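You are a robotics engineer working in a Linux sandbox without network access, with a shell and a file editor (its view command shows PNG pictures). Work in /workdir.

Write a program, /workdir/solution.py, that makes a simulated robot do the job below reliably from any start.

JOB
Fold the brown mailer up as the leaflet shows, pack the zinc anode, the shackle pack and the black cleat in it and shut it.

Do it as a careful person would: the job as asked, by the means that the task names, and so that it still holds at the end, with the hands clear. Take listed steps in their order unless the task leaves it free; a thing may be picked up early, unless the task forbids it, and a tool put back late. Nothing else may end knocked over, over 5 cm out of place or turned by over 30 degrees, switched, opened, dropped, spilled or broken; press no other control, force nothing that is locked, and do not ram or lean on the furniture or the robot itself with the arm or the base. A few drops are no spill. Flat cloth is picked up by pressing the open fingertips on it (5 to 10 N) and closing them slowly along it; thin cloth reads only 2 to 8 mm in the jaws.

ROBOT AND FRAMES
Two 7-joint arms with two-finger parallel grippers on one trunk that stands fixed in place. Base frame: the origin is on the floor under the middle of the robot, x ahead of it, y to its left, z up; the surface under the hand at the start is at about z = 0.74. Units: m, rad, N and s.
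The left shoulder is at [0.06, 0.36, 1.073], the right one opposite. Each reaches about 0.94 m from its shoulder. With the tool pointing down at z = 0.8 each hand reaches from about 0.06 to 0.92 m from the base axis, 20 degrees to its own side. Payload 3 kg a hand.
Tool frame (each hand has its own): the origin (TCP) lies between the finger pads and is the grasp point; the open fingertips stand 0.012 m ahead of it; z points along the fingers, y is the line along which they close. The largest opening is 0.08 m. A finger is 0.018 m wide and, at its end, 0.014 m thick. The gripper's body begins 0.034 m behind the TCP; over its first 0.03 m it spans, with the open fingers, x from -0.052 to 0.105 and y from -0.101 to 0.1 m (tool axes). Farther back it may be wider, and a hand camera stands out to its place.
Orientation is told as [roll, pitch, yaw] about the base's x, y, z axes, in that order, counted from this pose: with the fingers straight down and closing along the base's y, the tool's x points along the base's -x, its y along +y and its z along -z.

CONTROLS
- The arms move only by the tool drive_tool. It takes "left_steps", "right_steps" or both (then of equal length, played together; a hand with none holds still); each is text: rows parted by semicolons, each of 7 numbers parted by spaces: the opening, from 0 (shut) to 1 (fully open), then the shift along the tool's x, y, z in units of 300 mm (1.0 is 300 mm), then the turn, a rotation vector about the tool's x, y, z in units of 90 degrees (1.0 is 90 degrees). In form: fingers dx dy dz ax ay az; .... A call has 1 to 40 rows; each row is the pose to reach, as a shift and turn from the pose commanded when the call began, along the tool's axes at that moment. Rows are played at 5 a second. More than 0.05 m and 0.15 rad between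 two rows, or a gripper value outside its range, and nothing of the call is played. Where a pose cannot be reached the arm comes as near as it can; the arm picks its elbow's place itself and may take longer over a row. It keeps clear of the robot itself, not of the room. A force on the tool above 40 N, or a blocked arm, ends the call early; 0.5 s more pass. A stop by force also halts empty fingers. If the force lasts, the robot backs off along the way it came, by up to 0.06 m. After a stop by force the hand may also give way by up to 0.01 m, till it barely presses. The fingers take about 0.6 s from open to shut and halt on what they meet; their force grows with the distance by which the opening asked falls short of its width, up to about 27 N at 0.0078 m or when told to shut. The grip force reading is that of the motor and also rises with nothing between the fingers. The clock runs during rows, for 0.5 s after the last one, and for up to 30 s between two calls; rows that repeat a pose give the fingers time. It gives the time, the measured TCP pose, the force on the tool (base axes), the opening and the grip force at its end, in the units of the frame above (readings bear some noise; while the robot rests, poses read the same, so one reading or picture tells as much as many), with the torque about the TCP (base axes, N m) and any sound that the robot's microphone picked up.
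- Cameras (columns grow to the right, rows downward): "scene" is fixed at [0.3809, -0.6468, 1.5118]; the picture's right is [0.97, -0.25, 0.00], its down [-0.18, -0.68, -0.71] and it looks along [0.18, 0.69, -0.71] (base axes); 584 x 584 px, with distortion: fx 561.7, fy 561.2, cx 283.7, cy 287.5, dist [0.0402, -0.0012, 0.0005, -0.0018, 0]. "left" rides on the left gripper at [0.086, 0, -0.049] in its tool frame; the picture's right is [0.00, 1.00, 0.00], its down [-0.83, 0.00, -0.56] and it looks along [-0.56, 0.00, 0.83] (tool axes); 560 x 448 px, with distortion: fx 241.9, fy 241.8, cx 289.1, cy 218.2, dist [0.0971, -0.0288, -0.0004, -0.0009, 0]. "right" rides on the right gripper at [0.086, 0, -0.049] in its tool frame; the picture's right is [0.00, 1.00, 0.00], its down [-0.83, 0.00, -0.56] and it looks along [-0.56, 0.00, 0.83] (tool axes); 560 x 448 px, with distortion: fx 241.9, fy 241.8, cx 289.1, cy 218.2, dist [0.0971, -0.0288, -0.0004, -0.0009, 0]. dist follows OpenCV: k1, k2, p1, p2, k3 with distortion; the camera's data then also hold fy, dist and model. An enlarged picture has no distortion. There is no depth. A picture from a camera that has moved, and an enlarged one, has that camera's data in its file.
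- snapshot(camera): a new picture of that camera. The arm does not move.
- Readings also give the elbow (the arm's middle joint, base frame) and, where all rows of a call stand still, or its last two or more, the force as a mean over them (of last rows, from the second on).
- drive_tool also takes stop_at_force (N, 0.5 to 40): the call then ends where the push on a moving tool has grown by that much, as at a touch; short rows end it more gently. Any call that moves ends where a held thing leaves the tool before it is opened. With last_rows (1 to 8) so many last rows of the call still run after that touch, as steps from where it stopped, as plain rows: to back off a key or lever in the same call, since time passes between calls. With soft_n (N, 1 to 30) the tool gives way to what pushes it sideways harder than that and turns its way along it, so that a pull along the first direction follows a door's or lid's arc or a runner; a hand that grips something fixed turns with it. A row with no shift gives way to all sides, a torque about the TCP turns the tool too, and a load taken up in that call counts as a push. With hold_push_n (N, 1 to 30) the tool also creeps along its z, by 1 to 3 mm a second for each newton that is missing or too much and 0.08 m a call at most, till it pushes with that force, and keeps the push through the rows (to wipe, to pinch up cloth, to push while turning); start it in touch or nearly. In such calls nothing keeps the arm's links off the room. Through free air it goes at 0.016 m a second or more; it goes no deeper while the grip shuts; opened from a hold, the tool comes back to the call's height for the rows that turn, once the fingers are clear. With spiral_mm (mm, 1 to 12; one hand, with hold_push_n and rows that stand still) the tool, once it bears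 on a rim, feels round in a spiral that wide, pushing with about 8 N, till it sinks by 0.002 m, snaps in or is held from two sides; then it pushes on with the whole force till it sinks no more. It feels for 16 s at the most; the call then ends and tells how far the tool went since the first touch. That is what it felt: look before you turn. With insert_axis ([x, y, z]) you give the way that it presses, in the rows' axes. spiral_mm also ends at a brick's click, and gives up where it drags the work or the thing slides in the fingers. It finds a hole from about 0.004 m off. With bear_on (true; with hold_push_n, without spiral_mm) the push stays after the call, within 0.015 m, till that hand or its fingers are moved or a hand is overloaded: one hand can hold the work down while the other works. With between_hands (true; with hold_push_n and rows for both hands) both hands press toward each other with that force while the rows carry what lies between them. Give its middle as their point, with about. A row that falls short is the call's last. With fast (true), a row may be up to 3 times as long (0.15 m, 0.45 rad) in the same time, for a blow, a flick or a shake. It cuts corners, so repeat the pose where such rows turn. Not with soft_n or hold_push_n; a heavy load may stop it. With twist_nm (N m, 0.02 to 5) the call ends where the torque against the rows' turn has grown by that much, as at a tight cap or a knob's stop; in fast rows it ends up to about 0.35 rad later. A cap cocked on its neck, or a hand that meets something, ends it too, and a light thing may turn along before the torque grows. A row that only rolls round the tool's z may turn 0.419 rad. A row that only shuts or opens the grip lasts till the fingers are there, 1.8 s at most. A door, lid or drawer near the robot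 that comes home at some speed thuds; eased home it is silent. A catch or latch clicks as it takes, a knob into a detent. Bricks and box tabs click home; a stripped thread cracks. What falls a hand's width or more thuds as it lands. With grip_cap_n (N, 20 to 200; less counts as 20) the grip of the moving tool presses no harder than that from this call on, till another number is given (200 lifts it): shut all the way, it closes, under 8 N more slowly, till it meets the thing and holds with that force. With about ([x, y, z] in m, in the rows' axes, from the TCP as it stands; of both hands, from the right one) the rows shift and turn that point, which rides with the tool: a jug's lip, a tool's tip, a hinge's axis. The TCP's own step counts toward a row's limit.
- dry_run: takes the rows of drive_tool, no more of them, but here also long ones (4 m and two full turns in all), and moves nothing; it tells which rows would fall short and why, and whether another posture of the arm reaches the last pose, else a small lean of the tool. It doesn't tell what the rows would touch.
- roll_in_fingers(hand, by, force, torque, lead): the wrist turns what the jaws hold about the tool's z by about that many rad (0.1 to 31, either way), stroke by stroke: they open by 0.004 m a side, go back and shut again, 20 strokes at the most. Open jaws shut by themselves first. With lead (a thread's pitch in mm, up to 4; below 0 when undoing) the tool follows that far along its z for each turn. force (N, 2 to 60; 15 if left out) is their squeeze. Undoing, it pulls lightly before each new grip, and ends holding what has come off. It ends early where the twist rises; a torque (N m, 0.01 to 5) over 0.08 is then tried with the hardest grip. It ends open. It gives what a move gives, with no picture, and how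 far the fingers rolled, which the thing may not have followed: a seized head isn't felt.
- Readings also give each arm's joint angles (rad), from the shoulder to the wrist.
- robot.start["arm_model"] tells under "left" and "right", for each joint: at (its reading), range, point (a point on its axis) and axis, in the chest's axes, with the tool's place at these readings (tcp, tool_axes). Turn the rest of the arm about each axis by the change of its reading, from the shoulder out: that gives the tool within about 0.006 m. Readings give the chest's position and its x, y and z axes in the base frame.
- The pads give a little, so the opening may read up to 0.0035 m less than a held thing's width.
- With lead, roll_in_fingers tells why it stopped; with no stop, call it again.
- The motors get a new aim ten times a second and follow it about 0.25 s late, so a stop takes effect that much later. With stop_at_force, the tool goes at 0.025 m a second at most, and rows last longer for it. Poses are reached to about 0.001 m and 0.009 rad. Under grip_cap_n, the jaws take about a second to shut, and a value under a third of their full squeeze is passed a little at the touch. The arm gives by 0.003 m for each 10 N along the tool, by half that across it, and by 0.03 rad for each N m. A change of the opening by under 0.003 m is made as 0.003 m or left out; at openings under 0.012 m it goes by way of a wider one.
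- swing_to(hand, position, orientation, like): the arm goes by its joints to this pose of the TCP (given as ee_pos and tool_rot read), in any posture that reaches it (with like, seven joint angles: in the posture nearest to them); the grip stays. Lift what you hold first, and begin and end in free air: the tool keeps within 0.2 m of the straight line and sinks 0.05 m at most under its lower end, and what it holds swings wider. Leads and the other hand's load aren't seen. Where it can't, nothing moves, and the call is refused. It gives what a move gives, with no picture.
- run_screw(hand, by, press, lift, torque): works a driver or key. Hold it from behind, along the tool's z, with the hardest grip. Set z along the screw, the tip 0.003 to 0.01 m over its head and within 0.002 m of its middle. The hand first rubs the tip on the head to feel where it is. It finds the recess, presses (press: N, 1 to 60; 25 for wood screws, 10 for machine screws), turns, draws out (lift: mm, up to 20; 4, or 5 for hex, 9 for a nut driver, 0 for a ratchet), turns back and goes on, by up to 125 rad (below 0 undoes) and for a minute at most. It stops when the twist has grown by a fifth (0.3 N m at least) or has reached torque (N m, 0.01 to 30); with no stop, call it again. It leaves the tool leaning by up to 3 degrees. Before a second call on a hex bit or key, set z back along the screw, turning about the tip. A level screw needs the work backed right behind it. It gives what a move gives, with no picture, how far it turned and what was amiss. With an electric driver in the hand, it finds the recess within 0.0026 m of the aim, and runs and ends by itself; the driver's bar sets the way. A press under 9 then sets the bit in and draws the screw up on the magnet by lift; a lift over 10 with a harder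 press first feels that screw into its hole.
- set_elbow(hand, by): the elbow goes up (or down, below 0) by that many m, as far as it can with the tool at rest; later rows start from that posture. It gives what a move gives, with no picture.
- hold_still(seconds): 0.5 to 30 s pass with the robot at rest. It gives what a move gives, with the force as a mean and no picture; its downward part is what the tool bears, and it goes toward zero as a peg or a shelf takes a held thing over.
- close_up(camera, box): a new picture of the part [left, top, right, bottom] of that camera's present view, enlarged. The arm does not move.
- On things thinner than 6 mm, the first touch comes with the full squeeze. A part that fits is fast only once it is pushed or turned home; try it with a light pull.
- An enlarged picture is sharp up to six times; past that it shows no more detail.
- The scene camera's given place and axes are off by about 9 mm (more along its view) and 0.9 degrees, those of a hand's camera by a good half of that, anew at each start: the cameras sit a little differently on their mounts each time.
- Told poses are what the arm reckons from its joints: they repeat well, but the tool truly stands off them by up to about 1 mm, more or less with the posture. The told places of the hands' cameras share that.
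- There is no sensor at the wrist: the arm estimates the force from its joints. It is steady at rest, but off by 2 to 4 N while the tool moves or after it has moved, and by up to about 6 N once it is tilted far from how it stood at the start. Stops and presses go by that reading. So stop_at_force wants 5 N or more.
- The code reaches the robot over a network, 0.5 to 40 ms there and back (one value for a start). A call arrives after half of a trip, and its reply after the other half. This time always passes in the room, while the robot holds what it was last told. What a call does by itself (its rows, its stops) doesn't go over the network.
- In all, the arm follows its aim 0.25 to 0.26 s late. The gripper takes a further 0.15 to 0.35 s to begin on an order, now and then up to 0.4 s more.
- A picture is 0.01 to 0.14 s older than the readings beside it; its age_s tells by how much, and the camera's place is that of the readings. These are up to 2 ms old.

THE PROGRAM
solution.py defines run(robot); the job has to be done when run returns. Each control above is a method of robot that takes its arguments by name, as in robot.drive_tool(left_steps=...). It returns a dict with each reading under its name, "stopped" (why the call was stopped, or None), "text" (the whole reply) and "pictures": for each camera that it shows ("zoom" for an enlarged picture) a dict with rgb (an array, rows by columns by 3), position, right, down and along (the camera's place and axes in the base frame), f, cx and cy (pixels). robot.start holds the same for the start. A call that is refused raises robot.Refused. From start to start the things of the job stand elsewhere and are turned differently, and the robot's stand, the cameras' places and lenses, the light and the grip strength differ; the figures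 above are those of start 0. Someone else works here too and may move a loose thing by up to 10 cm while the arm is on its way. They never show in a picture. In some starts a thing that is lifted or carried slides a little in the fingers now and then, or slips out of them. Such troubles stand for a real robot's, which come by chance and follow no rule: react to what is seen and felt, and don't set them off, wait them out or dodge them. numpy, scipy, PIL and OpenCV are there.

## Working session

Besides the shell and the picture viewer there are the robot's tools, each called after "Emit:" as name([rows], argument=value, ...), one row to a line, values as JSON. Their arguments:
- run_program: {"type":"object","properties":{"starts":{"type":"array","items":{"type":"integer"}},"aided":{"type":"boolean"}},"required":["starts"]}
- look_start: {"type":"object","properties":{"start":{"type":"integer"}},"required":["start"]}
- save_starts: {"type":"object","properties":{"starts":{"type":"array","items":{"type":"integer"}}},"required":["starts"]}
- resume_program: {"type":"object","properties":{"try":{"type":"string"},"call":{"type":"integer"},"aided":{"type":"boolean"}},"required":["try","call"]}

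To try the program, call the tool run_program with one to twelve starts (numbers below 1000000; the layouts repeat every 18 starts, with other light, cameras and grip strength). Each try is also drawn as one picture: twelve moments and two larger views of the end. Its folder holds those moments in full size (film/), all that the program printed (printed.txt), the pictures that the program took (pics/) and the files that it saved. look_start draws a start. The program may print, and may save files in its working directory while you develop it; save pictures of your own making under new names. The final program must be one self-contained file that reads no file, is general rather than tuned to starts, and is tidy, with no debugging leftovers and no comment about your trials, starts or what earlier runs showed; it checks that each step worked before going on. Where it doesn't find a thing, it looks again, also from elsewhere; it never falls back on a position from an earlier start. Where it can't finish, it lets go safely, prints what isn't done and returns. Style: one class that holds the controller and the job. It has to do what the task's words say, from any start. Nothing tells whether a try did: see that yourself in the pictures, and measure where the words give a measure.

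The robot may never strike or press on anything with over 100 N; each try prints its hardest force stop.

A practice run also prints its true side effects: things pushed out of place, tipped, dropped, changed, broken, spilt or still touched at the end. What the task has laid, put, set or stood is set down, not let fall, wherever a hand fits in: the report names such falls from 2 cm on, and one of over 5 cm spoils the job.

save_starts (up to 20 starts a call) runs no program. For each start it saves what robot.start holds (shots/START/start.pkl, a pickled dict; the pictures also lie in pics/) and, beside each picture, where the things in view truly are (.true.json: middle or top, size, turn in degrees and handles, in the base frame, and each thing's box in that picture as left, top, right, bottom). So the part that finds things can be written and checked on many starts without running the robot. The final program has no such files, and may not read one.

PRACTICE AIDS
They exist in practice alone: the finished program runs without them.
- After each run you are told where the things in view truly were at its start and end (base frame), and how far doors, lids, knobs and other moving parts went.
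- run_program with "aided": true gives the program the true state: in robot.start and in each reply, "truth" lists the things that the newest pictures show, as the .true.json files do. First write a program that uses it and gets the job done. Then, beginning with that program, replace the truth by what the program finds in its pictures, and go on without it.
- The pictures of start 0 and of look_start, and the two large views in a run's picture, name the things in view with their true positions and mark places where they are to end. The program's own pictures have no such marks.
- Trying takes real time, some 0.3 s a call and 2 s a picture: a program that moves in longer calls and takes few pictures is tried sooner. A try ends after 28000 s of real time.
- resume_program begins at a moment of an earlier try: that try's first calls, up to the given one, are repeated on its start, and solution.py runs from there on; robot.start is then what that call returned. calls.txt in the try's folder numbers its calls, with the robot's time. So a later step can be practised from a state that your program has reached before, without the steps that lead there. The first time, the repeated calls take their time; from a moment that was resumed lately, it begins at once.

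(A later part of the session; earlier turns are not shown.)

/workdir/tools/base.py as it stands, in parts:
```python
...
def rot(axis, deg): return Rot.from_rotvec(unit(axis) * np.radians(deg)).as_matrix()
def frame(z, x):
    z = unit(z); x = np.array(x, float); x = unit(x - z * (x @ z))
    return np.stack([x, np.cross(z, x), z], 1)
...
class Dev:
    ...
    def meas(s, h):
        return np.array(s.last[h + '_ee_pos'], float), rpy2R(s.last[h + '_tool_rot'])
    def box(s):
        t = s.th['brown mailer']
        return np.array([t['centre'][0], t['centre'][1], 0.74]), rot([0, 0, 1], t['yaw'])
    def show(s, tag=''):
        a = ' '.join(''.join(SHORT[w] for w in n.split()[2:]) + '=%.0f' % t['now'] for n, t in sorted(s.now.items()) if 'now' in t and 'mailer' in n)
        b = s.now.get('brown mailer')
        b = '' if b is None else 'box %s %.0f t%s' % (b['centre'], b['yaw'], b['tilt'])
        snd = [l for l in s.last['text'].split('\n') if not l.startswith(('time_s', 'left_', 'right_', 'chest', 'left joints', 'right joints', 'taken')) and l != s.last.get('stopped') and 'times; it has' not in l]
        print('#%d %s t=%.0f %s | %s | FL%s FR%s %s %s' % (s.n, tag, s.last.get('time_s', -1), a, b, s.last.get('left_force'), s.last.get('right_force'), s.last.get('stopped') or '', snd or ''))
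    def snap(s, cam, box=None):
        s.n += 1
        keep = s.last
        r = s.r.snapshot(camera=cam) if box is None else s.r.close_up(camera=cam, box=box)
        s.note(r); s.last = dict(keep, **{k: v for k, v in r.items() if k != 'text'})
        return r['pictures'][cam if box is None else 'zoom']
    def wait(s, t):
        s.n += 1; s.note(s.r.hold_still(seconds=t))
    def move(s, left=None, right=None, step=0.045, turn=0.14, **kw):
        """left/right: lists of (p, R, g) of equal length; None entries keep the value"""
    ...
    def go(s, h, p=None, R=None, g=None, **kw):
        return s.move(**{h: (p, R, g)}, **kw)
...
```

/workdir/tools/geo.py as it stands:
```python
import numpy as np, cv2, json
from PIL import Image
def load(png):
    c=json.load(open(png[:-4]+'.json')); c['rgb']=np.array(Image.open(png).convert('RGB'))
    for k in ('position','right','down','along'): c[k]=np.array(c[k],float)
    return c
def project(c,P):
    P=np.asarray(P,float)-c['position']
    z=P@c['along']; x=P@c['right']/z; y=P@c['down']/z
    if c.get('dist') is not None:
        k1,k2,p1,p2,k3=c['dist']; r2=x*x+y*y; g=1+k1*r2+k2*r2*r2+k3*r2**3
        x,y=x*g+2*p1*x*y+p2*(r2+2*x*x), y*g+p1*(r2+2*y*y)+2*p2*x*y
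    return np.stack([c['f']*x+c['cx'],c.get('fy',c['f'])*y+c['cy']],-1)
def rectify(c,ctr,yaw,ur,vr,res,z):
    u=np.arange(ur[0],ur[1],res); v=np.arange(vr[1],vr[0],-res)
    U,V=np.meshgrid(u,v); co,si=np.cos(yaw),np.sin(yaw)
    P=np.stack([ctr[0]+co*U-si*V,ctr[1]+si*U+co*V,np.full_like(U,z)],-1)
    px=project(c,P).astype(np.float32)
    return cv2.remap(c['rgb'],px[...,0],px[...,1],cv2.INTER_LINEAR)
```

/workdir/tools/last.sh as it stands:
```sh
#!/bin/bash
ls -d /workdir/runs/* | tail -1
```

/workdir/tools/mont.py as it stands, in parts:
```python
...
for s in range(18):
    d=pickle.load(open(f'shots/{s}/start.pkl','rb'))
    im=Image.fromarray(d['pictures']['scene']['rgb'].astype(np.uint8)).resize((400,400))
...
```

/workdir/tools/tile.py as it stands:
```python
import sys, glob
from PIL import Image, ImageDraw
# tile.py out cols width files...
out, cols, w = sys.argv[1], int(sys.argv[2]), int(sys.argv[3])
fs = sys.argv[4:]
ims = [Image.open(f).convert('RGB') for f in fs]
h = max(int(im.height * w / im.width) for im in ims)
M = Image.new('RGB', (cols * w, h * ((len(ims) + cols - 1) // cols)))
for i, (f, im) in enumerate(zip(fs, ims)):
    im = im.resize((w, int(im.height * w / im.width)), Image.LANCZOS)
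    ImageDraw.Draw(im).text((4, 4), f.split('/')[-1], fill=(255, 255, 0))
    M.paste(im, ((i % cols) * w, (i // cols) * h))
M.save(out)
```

```bash
cd /workdir; cat $(tools/last.sh)/printed.txt | sed -E 's/ (LBe|LFe|RBe|RFe|Llidwg|Rlidwg|Low|Row|Lwt|Rwt|Liw|Riw|tuck|lid)=-?0\b//g' | cut -c1-260
```

```text
#2  t=3 Bw=-0 Fw=0 | box [0.52, -0.03, 0.741] 15 t0 | FL[-0.2, -0.2, 1.0] FR[1.3, 2.6, 0.9]  
#3 down t=5 Bw=-0 Fw=0 | box [0.52, -0.03, 0.741] 15 t0 | FL[0.3, -1.6, 0.7] FR[2.4, 0.3, 0.8]  
#4 bear t=6 Bw=0 Fw=0 | box [0.521, -0.031, 0.741] 15 t0 | FL[-2.1, 2.6, 14.0] FR[2.3, 0.3, 0.8]  
[46.2532 18.4577 16.6   ] [ -45.2783 -134.9805   12.6   ]
#5 push t=8 Bw=0 Fw=-0 | box [0.521, -0.03, 0.741] 15 t0 | FL[-2.4, 3.3, 14.1] FR[4.3, -7.1, 1.7]  
[ -45.6277 -125.4658   13.2   ]
#6 a5 t=9 Bw=0 Fw=4 | box [0.521, -0.03, 0.741] 14 t0 | FL[-2.1, 3.4, 13.8] FR[2.0, -5.1, -2.2]  
[ -46.2262 -124.9949   17.2   ]
#7 a10 t=10 Bw=0 Fw=7 | box [0.52, -0.03, 0.741] 14 t0 | FL[-2.2, 3.4, 14.0] FR[1.0, -4.3, -2.7]  
[ -45.9743 -124.4412   22.4   ]
#8 a20 t=12 Bw=0 Fw=-0 | box [0.52, -0.03, 0.741] 14 t0 | FL[-2.1, 3.1, 13.9] FR[0.5, -0.8, -2.9]  
[ -45.7755 -119.8357   33.6   ]
#9 a30 t=14 Bw=0 Fw=-0 | box [0.52, -0.03, 0.741] 14 t0 | FL[-2.1, 3.1, 13.8] FR[0.0, -0.1, -1.3]  
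[ -45.8337 -114.6437   43.    ]
#10 a40 t=15 Bw=0 Fw=0 | box [0.521, -0.03, 0.741] 14 t0 | FL[-2.0, 2.6, 13.7] FR[0.8, -0.7, -2.6]  
[ -45.9488 -108.5048   51.2   ]
#11 released t=16 Bw=0 Fw=0 | box [0.521, -0.03, 0.741] 14 t0 | FL[-3.3, 4.2, 16.8] FR[1.9, 0.2, -0.8]  
#12  t=20 Bw=0 Fw=0 | box [0.521, -0.03, 0.741] 14 t0 | FL[-2.1, 2.4, 13.8] FR[1.9, 0.0, -0.9]  
```

```bash
cd /workdir; cat > tools/p.sh <<'E'
#!/bin/bash
d=${1:-$(ls -d /workdir/runs/* | tail -1)}
cat $d/printed.txt | sed -E 's/ (LBe|LFe|RBe|RFe|Llidwg|Rlidwg|Low|Row|Lwt|Rwt|Liw|Riw|tuck|lid|Bw|Fw)=-?0\b//g' | cut -c1-${2:-300}
E
chmod +x tools/p.sh
cat tools/base.py > solution.py; cat >> solution.py <<'E'
def run(robot):
    d = Dev(robot)
    c, M = d.box()
    W = lambda u, v, w: c + M @ np.array([u, v, w])
    B = lambda h: (M.T @ (d.meas(h)[0] - c)) * 1000
    RD = rot(M[:, 0], 4) @ frame([0, 0, -1], -M[:, 0])
    RL = rot(M[:, 1], 12) @ frame([0, 0, -1], M[:, 0])
    zl = 0.017
    U = -0.05
    sg = np.sign(RD[:, 1] @ -M[:, 1])
    pad = RD @ np.array([0, sg * 0.04, 0.012])     # lower edge of the outer finger's pad
    P = lambda v, w: W(U, v, w) - pad
    d.move(left=(W(0.06, 0.0, zl + 0.02), RL, 0), right=(P(-0.125, 0.02), RD, 1))
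    d.snap('right'); d.show()
    d.move(left=(W(0.06, 0.0, zl + 0.001),), right=(P(-0.122, 0.0015),), step=0.004); d.show('down')
    d.move(left=[(None,)]*5, hold_push_n=15, bear_on=True); d.show('bear')
    print(B('left'), B('right'))
    L = 0.0625
    def arc(a, over):
        a = np.radians(a)
        return P(-0.054 - (L - over) * np.cos(a), 0.0015 + (L - over) * np.sin(a))
    d.go('right', arc(0, 0.0015), step=0.003); d.show('push'); print(B('right'))
    for a in (5, 10, 20, 30, 40):
        d.go('right', arc(a, 0.0015 + a * 0.00003), step=0.002); d.show('a%d' % a); print(B('right'))
    d.snap('right')
    d.go('right', arc(40, -0.01)); d.show('released')
    d.wait(3); d.show()
    d.snap('right'); d.snap('scene')
E
```

```text
(no output)
```

Emit:
run_program(starts=[5], aided=true)

```text
start 5: the program ran to its end; ended at 21 s after 15 calls; force stops 0; side effects: parcel is still touched; picture: runs/013_start5/film.png
truly, at the start (base frame, m): brown mailer middle [0.52, -0.03, 0.741], turned 15.0 degrees; zinc anode middle [0.709, 0.176, 0.748], turned -131.0 degrees; brown mailer inside top [0.519, -0.026, 0.743], turned 15.0 degrees; shackle pack middle [0.663, -0.258, 0.748], turned 72.0 degrees; black cleat middle [0.568, 0.274, 0.748], turned 134.0 degrees; red pouring cup middle [0.655, 0.448, 0.77], turned -90.0 degrees; brown mailer front wall middle [0.542, -0.112, 0.741], turned to 0.0 degrees (shut 90.0, open 0.0); white vent tube middle [0.655, 0.502, 0.775], turned -90.0 degrees; brown mailer left front ear middle [0.432, -0.141, 0.741], turned to -0.0 degrees (shut 90.0, open 0.0); wing nut middle [0.575, 0.48, 0.751], turned -75.0 degrees; brown mailer right front ear middle [0.652, -0.081, 0.741], turned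 to -0.0 degrees (shut 90.0, open 0.0); wing nut middle [0.515, 0.48, 0.751], turned -90.0 degrees; brown mailer left outer wall middle [0.399, -0.062, 0.741], turned to -0.0 degrees (shut 90.0, open 0.0); brown mailer left wall top middle [0.365, -0.071, 0.741], turned to -0.0 degrees (shut 90.0, open 0.0); drilled block middle [0.655, 0.52, 0.749], turned -90.0 degrees; brown mailer right lid wing middle [0.577, 0.161, 0.741], turned to 0.0 degrees (shut 90.0, open 0.0)
truly, at the end (base frame, m): brown mailer middle [0.52, -0.03, 0.741], turned 15.0 degrees; zinc anode middle [0.709, 0.176, 0.748], turned -131.0 degrees; brown mailer inside top [0.519, -0.026, 0.743], turned 15.0 degrees; shackle pack middle [0.663, -0.258, 0.748], turned 72.0 degrees; black cleat middle [0.568, 0.274, 0.748], turned 134.0 degrees; brown mailer right outer wall middle [0.641, 0.002, 0.741], turned to 0.0 degrees (shut 90.0, open 0.0); brown mailer front wall middle [0.542, -0.112, 0.742], turned to 0.9 degrees (shut 90.0, open 0.0); brown mailer left front ear middle [0.432, -0.14, 0.742], turned to -0.0 degrees (shut 90.0, open 0.0); brown mailer right front ear middle [0.652, -0.082, 0.742], turned to 0.0 degrees (shut 90.0, open 0.0); brown mailer right wall top middle [0.675, 0.011, 0.742], turned to -0.0 degrees (shut 90.0, open 0.0); brown mailer right back ear middle [0.609, 0.081, 0.741], turned to 0.0 degrees (shut 90.0, open 0.0); brown mailer back wall middle [0.498, 0.053, 0.741], turned to 0.0 degrees (shut 90.0, open 0.0); brown mailer left outer wall middle [0.399, -0.062, 0.741], turned to -0.0 degrees (shut 90.0, open 0.0); brown mailer right inner wall middle [0.708, 0.02, 0.742], turned to -0.0 degrees (shut 90.0, open 0.0); brown mailer left wall top middle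 [0.366, -0.071, 0.742], turned to -0.0 degrees (shut 90.0, open 0.0); brown mailer left inner wall middle [0.332, -0.079, 0.742], turned to -0.0 degrees (shut 90.0, open 0.0)
truly, parts that move: brown mailer front wall turns from 90 (shut) to 0 (open) degrees: 0 at the start, 0 to 0.9 on the way, 0.9 at the end; brown mailer left front ear turns from 90 (shut) to 0 (open) degrees: -0 at the start, -0 to -0 on the way, -0 at the end; brown mailer right front ear turns from 90 (shut) to 0 (open) degrees: -0 at the start, -0 to -0 on the way, 0 at the end; brown mailer left outer wall turns from 90 (shut) to 0 (open) degrees: -0 at the start, -0 to -0 on the way, -0 at the end; brown mailer left wall top turns from 90 (shut) to 0 (open) degrees: -0 at the start, -0 to -0 on the way, -0 at the end; brown mailer right lid wing turns from 90 (shut) to 0 (open) degrees: 0 at the start, 0 to 0 on the way, 0 at the end; brown mailer right outer wall turns from 90 (shut) to 0 (open) degrees: -0 at the start, -0 to -0 on the way, 0 at the end; brown mailer right wall top turns from 90 (shut) to 0 (open) degrees: 0 at the start, 0 to 0 on the way, -0 at the end
#2  t=5 Bw=-0 Fw=0 LFe=-0 Liw=-0 Low=-0 Lwt=-0 RBe=0 RFe=-0 Riw=0 Row=-0 Rwt=0 | box [0.52, -0.03, 0.741] 15 t0 | FL[0.8, -0.5, 0.8] FR[2.5, -1.3, 1.1]  
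#3 down t=6 Bw=-0 Fw=0 LFe=-0 Liw=-0 Low=-0 Lwt=-0 RBe=0 RFe=-0 Riw=0 Row=-0 Rwt=0 | box [0.52, -0.03, 0.741] 15 t0 | FL[1.5, -0.1, 0.8] FR[2.1, -1.6, -0.1]  
#4 bear t=8 Bw=0 Fw=0 LFe=-0 Liw=-0 Low=0 Lwt=-0 RBe=0 RFe=0 Riw=-0 Row=0 Rwt=-0 | box [0.52, -0.03, 0.741] 15 t0 | FL[-3.3, 5.7, 17.3] FR[2.1, -1.5, 0.2]  
[60.1509 -0.3812 16.7   ] [-50.7038 -82.5911  16.7   ]
#5 push t=9 Bw=0 Fw=0 LFe=-0 Liw=-0 Low=0 Lwt=-0 RBe=0 RFe=0 Riw=-0 Row=0 Rwt=-0 | box [0.52, -0.03, 0.741] 15 t0 | FL[-0.8, 3.0, 14.3] FR[0.8, -6.8, 0.4]  
[-50.2791 -77.5285  16.    ]
#6 a5 t=10 Bw=0 Fw=1 LFe=-0 Liw=-0 Low=-0 Lwt=-0 RBe=0 RFe=0 Riw=-0 Row=0 Rwt=-0 | box [0.52, -0.03, 0.741] 15 t0 | FL[-1.4, 3.3, 16.1] FR[0.4, -1.8, -1.7]  
[-50.2255 -75.7829  21.8   ]
#7 a10 t=11 Bw=0 Fw=1 LFe=-0 Liw=-0 Low=-0 Lwt=-0 RBe=0 RFe=0 Riw=-0 Row=0 Rwt=-0 | box [0.52, -0.03, 0.741] 15 t0 | FL[-1.3, 3.6, 16.1] FR[0.4, -0.9, -3.4]  
[-50.7274 -75.3379  27.    ]
#8 a20 t=13 Bw=0 Fw=1 LFe=-0 Liw=-0 Low=-0 Lwt=-0 RBe=0 RFe=0 Riw=-0 Row=0 Rwt=-0 | box [0.52, -0.03, 0.741] 15 t0 | FL[-1.4, 3.6, 16.1] FR[-0.2, 0.0, -2.2]  
[-50.0147 -71.9054  37.    ]
#9 a30 t=15 Bw=0 Fw=1 LFe=-0 Liw=-0 Low=-0 Lwt=-0 RBe=0 RFe=0 Riw=-0 Row=0 Rwt=-0 | box [0.52, -0.03, 0.741] 15 t0 | FL[-1.1, 3.3, 16.0] FR[-0.2, -0.9, -1.8]  
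[-50.6524 -66.5581  46.3   ]
#10 a40 t=17 Bw=0 Fw=1 LFe=-0 Liw=-0 Low=-0 Lwt=-0 RBe=0 RFe=0 Riw=-0 Row=0 Rwt=-0 | box [0.52, -0.03, 0.741] 15 t0 | FL[-1.1, 3.3, 16.1] FR[0.7, -1.7, -1.5]  
[-50.5364 -61.1022  54.8   ]
#12 released t=17 Bw=0 Fw=1 LFe=-0 Liw=-0 Low=-0 Lwt=-0 RBe=0 RFe=0 Riw=-0 Row=0 Rwt=-0 | box [0.52, -0.03, 0.741] 15 t0 | FL[-0.6, 3.4, 13.9] FR[-0.1, 1.3, 0.0]  
#13  t=21 Bw=0 Fw=1 LFe=-0 Liw=-0 Low=-0 Lwt=-0 RBe=0 RFe=0 Riw=-0 Row=0 Rwt=-0 | box [0.52, -0.03, 0.741] 15 t0 | FL[-1.5, 3.4, 16.3] FR[-0.2, 1.0, -0.3]
```

```bash
cd /workdir; tools/p.sh;  python3 tools/tile.py view/a.png 4 450 $(ls $(tools/last.sh)/pics/*.png | grep -v /000)
```

```text
#2  t=5 | box [0.52, -0.03, 0.741] 15 t0 | FL[0.8, -0.5, 0.8] FR[2.5, -1.3, 1.1]  
#3 down t=6 | box [0.52, -0.03, 0.741] 15 t0 | FL[1.5, -0.1, 0.8] FR[2.1, -1.6, -0.1]  
#4 bear t=8 | box [0.52, -0.03, 0.741] 15 t0 | FL[-3.3, 5.7, 17.3] FR[2.1, -1.5, 0.2]  
[60.1509 -0.3812 16.7   ] [-50.7038 -82.5911  16.7   ]
#5 push t=9 | box [0.52, -0.03, 0.741] 15 t0 | FL[-0.8, 3.0, 14.3] FR[0.8, -6.8, 0.4]  
[-50.2791 -77.5285  16.    ]
#6 a5 t=10 Fw=1 | box [0.52, -0.03, 0.741] 15 t0 | FL[-1.4, 3.3, 16.1] FR[0.4, -1.8, -1.7]  
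[-50.2255 -75.7829  21.8   ]
#7 a10 t=11 Fw=1 | box [0.52, -0.03, 0.741] 15 t0 | FL[-1.3, 3.6, 16.1] FR[0.4, -0.9, -3.4]  
[-50.7274 -75.3379  27.    ]
#8 a20 t=13 Fw=1 | box [0.52, -0.03, 0.741] 15 t0 | FL[-1.4, 3.6, 16.1] FR[-0.2, 0.0, -2.2]  
[-50.0147 -71.9054  37.    ]
#9 a30 t=15 Fw=1 | box [0.52, -0.03, 0.741] 15 t0 | FL[-1.1, 3.3, 16.0] FR[-0.2, -0.9, -1.8]  
[-50.6524 -66.5581  46.3   ]
#10 a40 t=17 Fw=1 | box [0.52, -0.03, 0.741] 15 t0 | FL[-1.1, 3.3, 16.1] FR[0.7, -1.7, -1.5]  
[-50.5364 -61.1022  54.8   ]
#12 released t=17 Fw=1 | box [0.52, -0.03, 0.741] 15 t0 | FL[-0.6, 3.4, 13.9] FR[-0.1, 1.3, 0.0]  
#13  t=21 Fw=1 | box [0.52, -0.03, 0.741] 15 t0 | FL[-1.5, 3.4, 16.3] FR[-0.2, 1.0, -0.3]  
```

View /workdir/view/a.png

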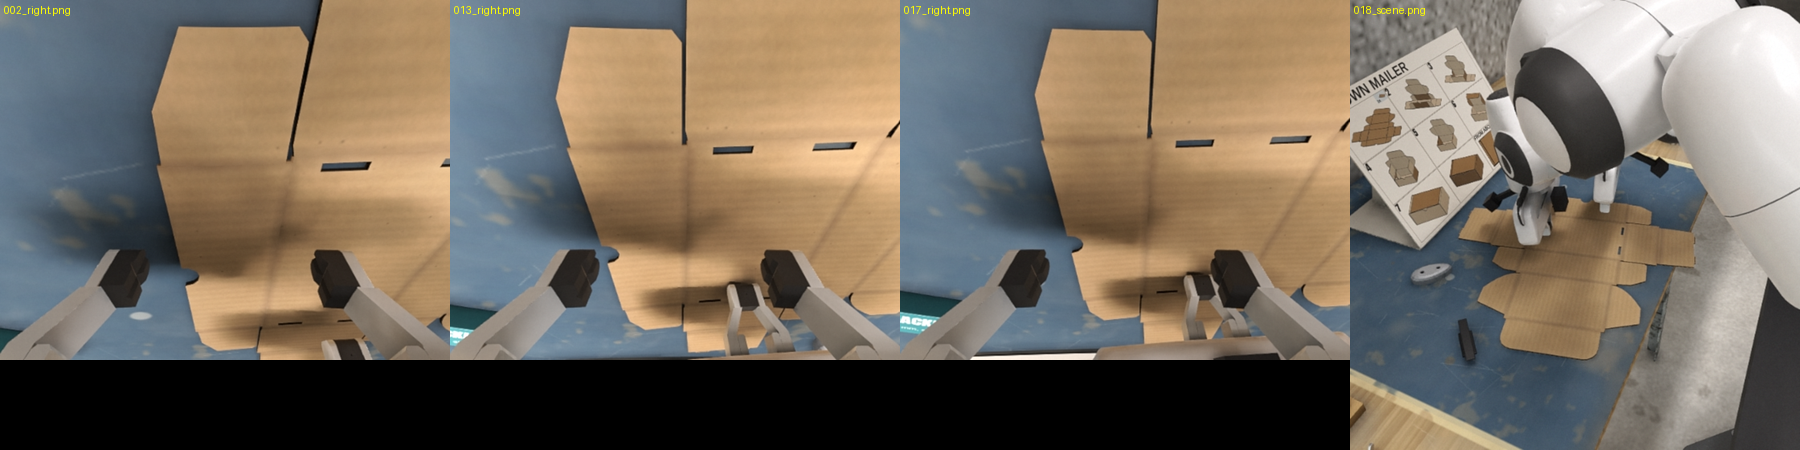

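```bash
cd /workdir; cat tools/base.py > solution.py; cat >> solution.py <<'E'
def run(robot):
    d = Dev(robot)
    c, M = d.box()
    W = lambda u, v, w: c + M @ np.array([u, v, w])
    B = lambda h: (M.T @ (d.meas(h)[0] - c)) * 1000
    RD = frame([0, 0, -1], -M[:, 1])
    RL = rot(M[:, 0], -12) @ frame([0, 0, -1], M[:, 1])
    zl = 0.017
    U = -0.045
    def P(v, w, t):      # leading edge of the tip at (v, w), tip leading by t degrees
        R = rot(M[:, 0], t) @ RD
        return (W(U, v, w) - R @ np.array([-0.0088, 0, 0.012]), R, 0)
    d.move(left=(W(0.045, 0.02, zl + 0.02), RL, 0), right=P(-0.125, 0.015, 0))
    d.snap('right'); d.show()
    d.move(left=(W(0.045, 0.02, zl + 0.001),), right=P(-0.122, 0.0006, 0), step=0.004); d.show('down')
    d.move(left=[(None,)]*5, hold_push_n=15, bear_on=True); d.show('bear')
    L = 0.0625
    def arc(a, over, t):
        a = np.radians(a)
        return P(-0.054 - (L - over) * np.cos(a), 0.0006 + (L - over) * np.sin(a), t)
    d.move(right=arc(0, 0.002, 0), step=0.003); d.show('push'); print(B('right'))
    for a, o, t in ((4, 0.0025, 8), (8, 0.003, 20), (12, 0.004, 25), (16, 0.006, 25), (20, 0.010, 25), (30, 0.014, 25)):
        d.move(right=arc(a, o, t), step=0.002, turn=0.05); d.show('a%d' % a); print(B('right'))
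    ang = lambda: d.th['brown mailer front wall']['now']
    if ang() < 15: return
    def tip(k, r=0.048):
        k = np.radians(k)
        return P(-0.054 - r * np.cos(k) - 0.0014 * np.sin(k), 0.0014 + r * np.sin(k) - 0.0014 * np.cos(k), 25 if k < 1 else 10)
    a0 = 30
    for a in (45, 60, 75, 90, 105, 120, 135):
        d.move(right=[tip(k) for k in range(a0, a + 1, 5)], step=0.006); d.wait(0.5); d.show('fold %d' % a)
        a0 = a
        while a0 > 25 and ang() - a0 < 6:
            d.move(right=[tip(k) for k in range(a0, a0 - 16, -5)], step=0.006); a0 -= 15; d.show('  back %d' % a0)
        d.wait(3); d.show('  3s')
    d.snap('scene'); d.snap('right')
    d.wait(20); d.show()
E
```

```text
(no output)
```

Emit:
run_program(starts=[5], aided=true)

```text
start 5: the program ran to its end; ended at 15 s after 11 calls; force stops 1, the hardest at 40 N; side effects: parcel is still touched; picture: runs/014_start5/film.png
truly, at the start (base frame, m): brown mailer middle [0.52, -0.03, 0.741], turned 15.0 degrees; zinc anode middle [0.709, 0.176, 0.748], turned -131.0 degrees; brown mailer inside top [0.519, -0.026, 0.743], turned 15.0 degrees; shackle pack middle [0.663, -0.258, 0.748], turned 72.0 degrees; black cleat middle [0.568, 0.274, 0.748], turned 134.0 degrees; red pouring cup middle [0.655, 0.448, 0.77], turned -90.0 degrees; brown mailer front wall middle [0.542, -0.112, 0.741], turned to 0.0 degrees (shut 90.0, open 0.0); white vent tube middle [0.655, 0.502, 0.775], turned -90.0 degrees; brown mailer left front ear middle [0.432, -0.141, 0.741], turned to -0.0 degrees (shut 90.0, open 0.0); wing nut middle [0.575, 0.48, 0.751], turned -75.0 degrees; brown mailer right front ear middle [0.652, -0.081, 0.741], turned to -0.0 degrees (shut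 90.0, open 0.0); wing nut middle [0.515, 0.48, 0.751], turned -90.0 degrees; brown mailer left outer wall middle [0.399, -0.062, 0.741], turned to -0.0 degrees (shut 90.0, open 0.0); brown mailer left wall top middle [0.365, -0.071, 0.741], turned to -0.0 degrees (shut 90.0, open 0.0); drilled block middle [0.655, 0.52, 0.749], turned -90.0 degrees; brown mailer right lid wing middle [0.577, 0.161, 0.741], turned to 0.0 degrees (shut 90.0, open 0.0)
truly, at the end (base frame, m): brown mailer middle [0.523, -0.027, 0.741], turned 14.0 degrees; zinc anode middle [0.709, 0.176, 0.748], turned -131.0 degrees; brown mailer inside top [0.522, -0.023, 0.743], turned 14.0 degrees; black cleat middle [0.568, 0.274, 0.748], turned 134.0 degrees; brown mailer front wall middle [0.543, -0.11, 0.742], turned to 0.2 degrees (shut 90.0, open 0.0); brown mailer left front ear middle [0.433, -0.136, 0.742], turned to 0.0 degrees (shut 90.0, open 0.0); brown mailer back wall middle [0.501, 0.056, 0.741], turned to -0.0 degrees (shut 90.0, open 0.0); brown mailer right outer wall middle [0.644, 0.004, 0.742], turned to 0.0 degrees (shut 90.0, open 0.0); brown mailer right back ear middle [0.612, 0.083, 0.742], turned to 0.0 degrees (shut 90.0, open 0.0); brown mailer right wall top middle [0.677, 0.012, 0.742], turned to -0.0 degrees (shut 90.0, open 0.0); brown mailer right front ear middle [0.653, -0.081, 0.742], turned to 0.0 degrees (shut 90.0, open 0.0); brown mailer left outer wall middle [0.401, -0.058, 0.742], turned to 0.0 degrees (shut 90.0, open 0.0); brown mailer right inner wall middle [0.711, 0.021, 0.742], turned to -0.0 degrees (shut 90.0, open 0.0); brown mailer lid middle [0.481, 0.137, 0.741], turned to 0.0 degrees (shut 90.0, open 0.0); brown mailer left wall top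 middle [0.368, -0.066, 0.742], turned to -0.0 degrees (shut 90.0, open 0.0); brown mailer right lid wing middle [0.583, 0.163, 0.742], turned to 0.0 degrees (shut 90.0, open 0.0)
truly, parts that move: brown mailer front wall turns from 90 (shut) to 0 (open) degrees: 0 at the start, 0 to 0.2 on the way, 0.2 at the end; brown mailer left front ear turns from 90 (shut) to 0 (open) degrees: -0 at the start, -0 to -0 on the way, 0 at the end; brown mailer right front ear turns from 90 (shut) to 0 (open) degrees: -0 at the start, -0 to -0 on the way, 0 at the end; brown mailer left outer wall turns from 90 (shut) to 0 (open) degrees: -0 at the start, -0 to -0 on the way, 0 at the end; brown mailer left wall top turns from 90 (shut) to 0 (open) degrees: -0 at the start, -0 to -0 on the way, -0 at the end; brown mailer right lid wing turns from 90 (shut) to 0 (open) degrees: 0 at the start, 0 to 0 on the way, 0 at the end; brown mailer back wall turns from 90 (shut) to 0 (open) degrees: -0 at the start, -0 to -0 on the way, -0 at the end; brown mailer right outer wall turns from 90 (shut) to 0 (open) degrees: -0 at the start, -0 to -0 on the way, 0 at the end
#2  t=3 Bw=-0 Fw=0 LFe=-0 Low=-0 lid=-0 RBe=0 RFe=-0 Riw=0 Rlidwg=0 Row=-0 Rwt=0 | box [0.52, -0.03, 0.741] 15 t0 | FL[0.5, 0.1, 1.2] FR[1.5, 3.0, 0.9]  
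#3 down t=5 Bw=-0 Fw=0 LFe=-0 Low=-0 lid=-0 RBe=0 RFe=-0 Riw=0 Rlidwg=0 Row=-0 Rwt=0 | box [0.52, -0.03, 0.741] 15 t0 | FL[-0.1, -1.6, 0.1] FR[2.7, -0.1, 0.8]  
#4 bear t=6 Bw=0 Fw=0 LFe=-0 Low=0 lid=-0 RBe=0 RFe=0 Riw=-0 Rlidwg=-0 Row=0 Rwt=-0 | box [0.521, -0.031, 0.741] 15 t0 | FL[0.7, 0.5, 1.7] FR[2.4, -0.3, -0.3] stopped in row 3 (left hand): the force on the tool passed its limit at 40 N (the readings are from after the stop); the commanded pose is now the measured one ['stops so far: 1, the hardest at 40 N']
#5 push t=7 Bw=0 Fw=-0 LFe=0 Low=0 lid=0 RBe=0 RFe=0 Riw=-0 Rlidwg=0 Row=0 Rwt=-0 | box [0.522, -0.027, 0.742] 14 t0 | FL[0.4, 0.2, 0.5] FR[2.7, -3.1, -0.7]  ['stops so far: 1, the hardest at 40 N']
[ -46.2881 -122.9077   13.    ]
#6 a4 t=8 Bw=0 Fw=0 LFe=0 Low=0 lid=0 RBe=0 RFe=0 Riw=-0 Rlidwg=0 Row=0 Rwt=-0 | box [0.522, -0.027, 0.741] 14 t0 | FL[-0.4, 0.3, 1.9] FR[0.7, 0.2, -0.7]  ['stops so far: 1, the hardest at 40 N']
[ -46.1726 -123.2493   16.1   ]
#7 a8 t=10 Bw=-0 Fw=0 LFe=0 Low=0 lid=0 RBe=0 RFe=0 Riw=-0 Rlidwg=0 Row=0 Rwt=-0 | box [0.522, -0.027, 0.741] 14 t0 | FL[0.3, 0.2, 0.7] FR[-0.9, -0.5, -0.5]  ['stops so far: 1, the hardest at 40 N']
[ -45.9553 -124.7569   16.8   ]
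#8 a12 t=11 Bw=0 Fw=0 LFe=0 Low=0 lid=0 RBe=0 RFe=0 Riw=-0 Rlidwg=0 Row=0 Rwt=-0 | box [0.522, -0.027, 0.741] 14 t0 | FL[0.4, -0.6, -0.2] FR[0.8, -2.0, -1.3]  ['stops so far: 1, the hardest at 40 N']
[ -46.0191 -124.2221   19.9   ]
#9 a16 t=12 Bw=-0 Fw=0 LFe=0 Low=0 lid=0 RBe=0 RFe=0 Riw=-0 Rlidwg=0 Row=0 Rwt=-0 | box [0.522, -0.027, 0.741] 14 t0 | FL[0.2, -0.6, -0.1] FR[0.1, -2.2, -1.9]  ['stops so far: 1, the hardest at 40 N']
[ -45.6152 -120.3963   23.7   ]
#10 a20 t=13 Bw=-0 Fw=0 LFe=0 Low=0 Lwt=-0 lid=0 RBe=0 RFe=0 Riw=-0 Row=0 Rwt=-0 | box [0.522, -0.027, 0.741] 14 t0 | FL[0.3, -0.7, 0.0] FR[0.4, -1.7, -1.1]  ['stops so far: 1, the hardest at 40 N']
[ -45.6165 -116.1513   25.9   ]
#11 a30 t=15 Bw=-0 Fw=0 LFe=0 Low=0 Lwt=-0 lid=0 RBe=0 RFe=0 Riw=-0 Row=0 Rwt=-0 | box [0.523, -0.027, 0.741] 14 t0 | FL[0.3, -0.7, -0.1] FR[0.7, -2.0, -1.2]  ['stops so far: 1, the hardest at 40 N']
[ -46.0971 -108.6721   31.8   ]
```

```bash
cd /workdir; tools/p.sh
```

```text
#2  t=3 | box [0.52, -0.03, 0.741] 15 t0 | FL[0.5, 0.1, 1.2] FR[1.5, 3.0, 0.9]  
#3 down t=5 | box [0.52, -0.03, 0.741] 15 t0 | FL[-0.1, -1.6, 0.1] FR[2.7, -0.1, 0.8]  
#4 bear t=6 | box [0.521, -0.031, 0.741] 15 t0 | FL[0.7, 0.5, 1.7] FR[2.4, -0.3, -0.3] stopped in row 3 (left hand): the force on the tool passed its limit at 40 N (the readings are from after the stop); the commanded pose is now the measured one ['stops so far: 1, the hardest at 40 N']
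#5 push t=7 | box [0.522, -0.027, 0.742] 14 t0 | FL[0.4, 0.2, 0.5] FR[2.7, -3.1, -0.7]  ['stops so far: 1, the hardest at 40 N']
[ -46.2881 -122.9077   13.    ]
#6 a4 t=8 | box [0.522, -0.027, 0.741] 14 t0 | FL[-0.4, 0.3, 1.9] FR[0.7, 0.2, -0.7]  ['stops so far: 1, the hardest at 40 N']
[ -46.1726 -123.2493   16.1   ]
#7 a8 t=10 | box [0.522, -0.027, 0.741] 14 t0 | FL[0.3, 0.2, 0.7] FR[-0.9, -0.5, -0.5]  ['stops so far: 1, the hardest at 40 N']
[ -45.9553 -124.7569   16.8   ]
#8 a12 t=11 | box [0.522, -0.027, 0.741] 14 t0 | FL[0.4, -0.6, -0.2] FR[0.8, -2.0, -1.3]  ['stops so far: 1, the hardest at 40 N']
[ -46.0191 -124.2221   19.9   ]
#9 a16 t=12 | box [0.522, -0.027, 0.741] 14 t0 | FL[0.2, -0.6, -0.1] FR[0.1, -2.2, -1.9]  ['stops so far: 1, the hardest at 40 N']
[ -45.6152 -120.3963   23.7   ]
#10 a20 t=13 | box [0.522, -0.027, 0.741] 14 t0 | FL[0.3, -0.7, 0.0] FR[0.4, -1.7, -1.1]  ['stops so far: 1, the hardest at 40 N']
[ -45.6165 -116.1513   25.9   ]
#11 a30 t=15 | box [0.523, -0.027, 0.741] 14 t0 | FL[0.3, -0.7, -0.1] FR[0.7, -2.0, -1.2]  ['stops so far: 1, the hardest at 40 N']
[ -46.0971 -108.6721   31.8   ]
```

```bash
cd /workdir; python3 - <<'E'
s=open('solution.py').read()
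s=s.replace("d.move(left=[(None,)]*5, hold_push_n=15, bear_on=True); d.show('bear')","d.move(left=(W(0.045, 0.02, zl - 0.0055),), step=0.001); d.show('bear')")
open('solution.py','w').write(s)
E
```

```text
(no output)
```

Emit:
run_program(starts=[5], aided=true)

```text
start 5: the program ran to its end; ended at 16 s after 11 calls; force stops 0; side effects: parcel is still touched; picture: runs/015_start5/film.png
truly, at the start (base frame, m): brown mailer middle [0.52, -0.03, 0.741], turned 15.0 degrees; zinc anode middle [0.709, 0.176, 0.748], turned -131.0 degrees; brown mailer inside top [0.519, -0.026, 0.743], turned 15.0 degrees; shackle pack middle [0.663, -0.258, 0.748], turned 72.0 degrees; black cleat middle [0.568, 0.274, 0.748], turned 134.0 degrees; red pouring cup middle [0.655, 0.448, 0.77], turned -90.0 degrees; brown mailer front wall middle [0.542, -0.112, 0.741], turned to 0.0 degrees (shut 90.0, open 0.0); white vent tube middle [0.655, 0.502, 0.775], turned -90.0 degrees; brown mailer left front ear middle [0.432, -0.141, 0.741], turned to -0.0 degrees (shut 90.0, open 0.0); wing nut middle [0.575, 0.48, 0.751], turned -75.0 degrees; brown mailer right front ear middle [0.652, -0.081, 0.741], turned to -0.0 degrees (shut 90.0, open 0.0); wing nut middle [0.515, 0.48, 0.751], turned -90.0 degrees; brown mailer left outer wall middle [0.399, -0.062, 0.741], turned to -0.0 degrees (shut 90.0, open 0.0); brown mailer left wall top middle [0.365, -0.071, 0.741], turned to -0.0 degrees (shut 90.0, open 0.0); drilled block middle [0.655, 0.52, 0.749], turned -90.0 degrees; brown mailer right lid wing middle [0.577, 0.161, 0.741], turned to 0.0 degrees (shut 90.0, open 0.0)
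truly, at the end (base frame, m): brown mailer middle [0.52, -0.028, 0.741], turned 14.0 degrees; zinc anode middle [0.709, 0.176, 0.748], turned -131.0 degrees; brown mailer inside top [0.519, -0.024, 0.743], turned 14.0 degrees; black cleat middle [0.568, 0.274, 0.748], turned 134.0 degrees; brown mailer front wall middle [0.54, -0.111, 0.742], turned to 0.8 degrees (shut 90.0, open 0.0); brown mailer left front ear middle [0.429, -0.137, 0.742], turned to 0.0 degrees (shut 90.0, open 0.0); brown mailer back wall middle [0.5, 0.055, 0.742], turned to 0.0 degrees (shut 90.0, open 0.0); brown mailer right outer wall middle [0.641, 0.001, 0.742], turned to 0.0 degrees (shut 90.0, open 0.0); brown mailer right back ear middle [0.611, 0.081, 0.742], turned to 0.0 degrees (shut 90.0, open 0.0); brown mailer right wall top middle [0.675, 0.01, 0.742], turned to -0.0 degrees (shut 90.0, open 0.0); brown mailer right front ear middle [0.65, -0.083, 0.742], turned to 0.0 degrees (shut 90.0, open 0.0); brown mailer left outer wall middle [0.398, -0.058, 0.742], turned to 0.0 degrees (shut 90.0, open 0.0); brown mailer right inner wall middle [0.708, 0.018, 0.742], turned to -0.0 degrees (shut 90.0, open 0.0); brown mailer lid middle [0.48, 0.137, 0.742], turned to -0.0 degrees (shut 90.0, open 0.0); brown mailer right lid wing middle [0.582, 0.162, 0.742], turned to 0.0 degrees (shut 90.0, open 0.0); brown mailer left wall top middle [0.365, -0.066, 0.742], turned to -0.0 degrees (shut 90.0, open 0.0)
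truly, parts that move: brown mailer front wall turns from 90 (shut) to 0 (open) degrees: 0 at the start, 0 to 2.4 on the way, 0.8 at the end; brown mailer left front ear turns from 90 (shut) to 0 (open) degrees: -0 at the start, -0 to -0 on the way, 0 at the end; brown mailer right front ear turns from 90 (shut) to 0 (open) degrees: -0 at the start, -0 to -0 on the way, 0 at the end; brown mailer left outer wall turns from 90 (shut) to 0 (open) degrees: -0 at the start, -0 to -0 on the way, 0 at the end; brown mailer left wall top turns from 90 (shut) to 0 (open) degrees: -0 at the start, -0 to -0 on the way, -0 at the end; brown mailer right lid wing turns from 90 (shut) to 0 (open) degrees: 0 at the start, 0 to 0 on the way, 0 at the end; brown mailer back wall turns from 90 (shut) to 0 (open) degrees: -0 at the start, -0 to -0 on the way, 0 at the end; brown mailer right outer wall turns from 90 (shut) to 0 (open) degrees: -0 at the start, -0 to -0 on the way, 0 at the end
#2  t=4 Bw=-0 Fw=0 LFe=-0 Low=-0 lid=-0 RBe=0 RFe=-0 Riw=0 Rlidwg=0 Row=-0 Rwt=0 | box [0.52, -0.03, 0.741] 15 t0 | FL[0.2, -0.8, 0.2] FR[2.1, 2.8, 0.3]  
#3 down t=5 Bw=-0 Fw=0 LFe=-0 Low=-0 lid=-0 RBe=0 RFe=-0 Riw=0 Rlidwg=0 Row=-0 Rwt=0 | box [0.52, -0.03, 0.741] 15 t0 | FL[-0.1, -1.6, 0.5] FR[2.1, 0.6, 2.2]  
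#4 bear t=7 Bw=0 Fw=0 LFe=-0 Low=0 lid=-0 RBe=0 RFe=0 Riw=-0 Rlidwg=0 Row=0 Rwt=-0 | box [0.52, -0.03, 0.741] 15 t0 | FL[-4.0, 1.6, 11.2] FR[2.2, 0.5, 2.0]  
#5 push t=8 Bw=0 Fw=-0 LFe=0 Low=0 lid=0 RBe=0 RFe=0 Riw=-0 Rlidwg=0 Row=0 Rwt=-0 | box [0.52, -0.029, 0.741] 15 t0 | FL[-3.1, 1.7, 10.4] FR[2.7, -5.5, 0.7]  
[ -45.8777 -124.4671   13.3   ]
#6 a4 t=10 Bw=0 Fw=2 LFe=0 Low=0 lid=-0 RBe=0 RFe=0 Riw=-0 Rlidwg=0 Row=0 Rwt=-0 | box [0.52, -0.028, 0.741] 14 t0 | FL[-3.2, 2.9, 11.1] FR[0.6, -5.5, -2.4]  
[ -45.807  -124.5896   15.2   ]
#7 a8 t=11 Bw=0 Fw=1 LFe=0 Low=0 lid=-0 RBe=0 RFe=0 Riw=-0 Rlidwg=0 Row=0 Rwt=-0 | box [0.52, -0.028, 0.741] 14 t0 | FL[-1.9, 1.6, 10.7] FR[0.9, -1.5, -1.4]  
[ -45.2533 -124.8414   17.4   ]
#8 a12 t=12 Bw=0 Fw=1 LFe=0 Low=0 lid=-0 RBe=0 RFe=0 Riw=-0 Rlidwg=0 Row=0 Rwt=-0 | box [0.52, -0.028, 0.741] 14 t0 | FL[-2.0, 1.9, 11.2] FR[-0.1, 0.2, -0.5]  
[ -45.4654 -124.474    20.    ]
#9 a16 t=13 Bw=0 Fw=1 LFe=0 Low=0 lid=-0 RBe=0 RFe=0 Riw=-0 Rlidwg=0 Row=0 Rwt=-0 | box [0.52, -0.028, 0.741] 14 t0 | FL[-1.9, 1.6, 11.2] FR[-0.2, 1.0, 0.1]  
[ -45.1978 -121.5434   23.4   ]
#10 a20 t=14 Bw=0 Fw=1 LFe=0 Low=0 lid=-0 RBe=0 RFe=0 Riw=-0 Rlidwg=0 Row=0 Rwt=-0 | box [0.52, -0.028, 0.741] 14 t0 | FL[-1.9, 1.8, 11.0] FR[0.2, -0.4, 0.0]  
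[ -45.3147 -116.9569   26.1   ]
#11 a30 t=16 Bw=0 Fw=1 LFe=0 Low=0 lid=-0 RBe=0 RFe=0 Riw=-0 Rlidwg=0 Row=0 Rwt=-0 | box [0.52, -0.028, 0.741] 14 t0 | FL[-1.6, 1.5, 10.8] FR[0.8, -1.6, -1.5]  
[ -45.3433 -108.5635   32.1   ]
```

```bash
cd /workdir; tools/p.sh
```

```text
#2  t=4 | box [0.52, -0.03, 0.741] 15 t0 | FL[0.2, -0.8, 0.2] FR[2.1, 2.8, 0.3]  
#3 down t=5 | box [0.52, -0.03, 0.741] 15 t0 | FL[-0.1, -1.6, 0.5] FR[2.1, 0.6, 2.2]  
#4 bear t=7 | box [0.52, -0.03, 0.741] 15 t0 | FL[-4.0, 1.6, 11.2] FR[2.2, 0.5, 2.0]  
#5 push t=8 | box [0.52, -0.029, 0.741] 15 t0 | FL[-3.1, 1.7, 10.4] FR[2.7, -5.5, 0.7]  
[ -45.8777 -124.4671   13.3   ]
#6 a4 t=10 Fw=2 | box [0.52, -0.028, 0.741] 14 t0 | FL[-3.2, 2.9, 11.1] FR[0.6, -5.5, -2.4]  
[ -45.807  -124.5896   15.2   ]
#7 a8 t=11 Fw=1 | box [0.52, -0.028, 0.741] 14 t0 | FL[-1.9, 1.6, 10.7] FR[0.9, -1.5, -1.4]  
[ -45.2533 -124.8414   17.4   ]
#8 a12 t=12 Fw=1 | box [0.52, -0.028, 0.741] 14 t0 | FL[-2.0, 1.9, 11.2] FR[-0.1, 0.2, -0.5]  
[ -45.4654 -124.474    20.    ]
#9 a16 t=13 Fw=1 | box [0.52, -0.028, 0.741] 14 t0 | FL[-1.9, 1.6, 11.2] FR[-0.2, 1.0, 0.1]  
[ -45.1978 -121.5434   23.4   ]
#10 a20 t=14 Fw=1 | box [0.52, -0.028, 0.741] 14 t0 | FL[-1.9, 1.8, 11.0] FR[0.2, -0.4, 0.0]  
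[ -45.3147 -116.9569   26.1   ]
#11 a30 t=16 Fw=1 | box [0.52, -0.028, 0.741] 14 t0 | FL[-1.6, 1.5, 10.8] FR[0.8, -1.6, -1.5]  
[ -45.3433 -108.5635   32.1   ]
```

```bash
cd /workdir; cat > tools/tops.py <<'E'
import sys, pickle; sys.path.insert(0,'tools')
from geo import *
ims=[]
for s in range(18):
    d=pickle.load(open(f'shots/{s}/start.pkl','rb'))
    c=d['pictures']['scene']
    im=rectify(c,[0,0],-np.pi/2,(-0.6,0.6),(0.2,1.0),0.003,0.74)
    for k in (0.3,0.4,0.5,0.6,0.7,0.8,0.9):
        y=int((1.0-k)/0.003); im[y,::4]=(255,255,0); cv2.putText(im,str(k),(0,y),0,0.35,(255,255,0))
    for k in (-0.4,-0.2,0,0.2,0.4):
        x=int((0.6-k)/0.003); im[::4,x]=(255,255,0)
    cv2.putText(im,str(s),(30,14),0,0.5,(255,0,0),2)
    ims.append(im[:266,:400])
ims+= [ims[0]*0]*2
Image.fromarray(np.vstack([np.hstack(ims[i*4:i*4+4]) for i in range(5)])).save('view/a.png')
E
python3 tools/tops.py
```

```text
(no output)
```

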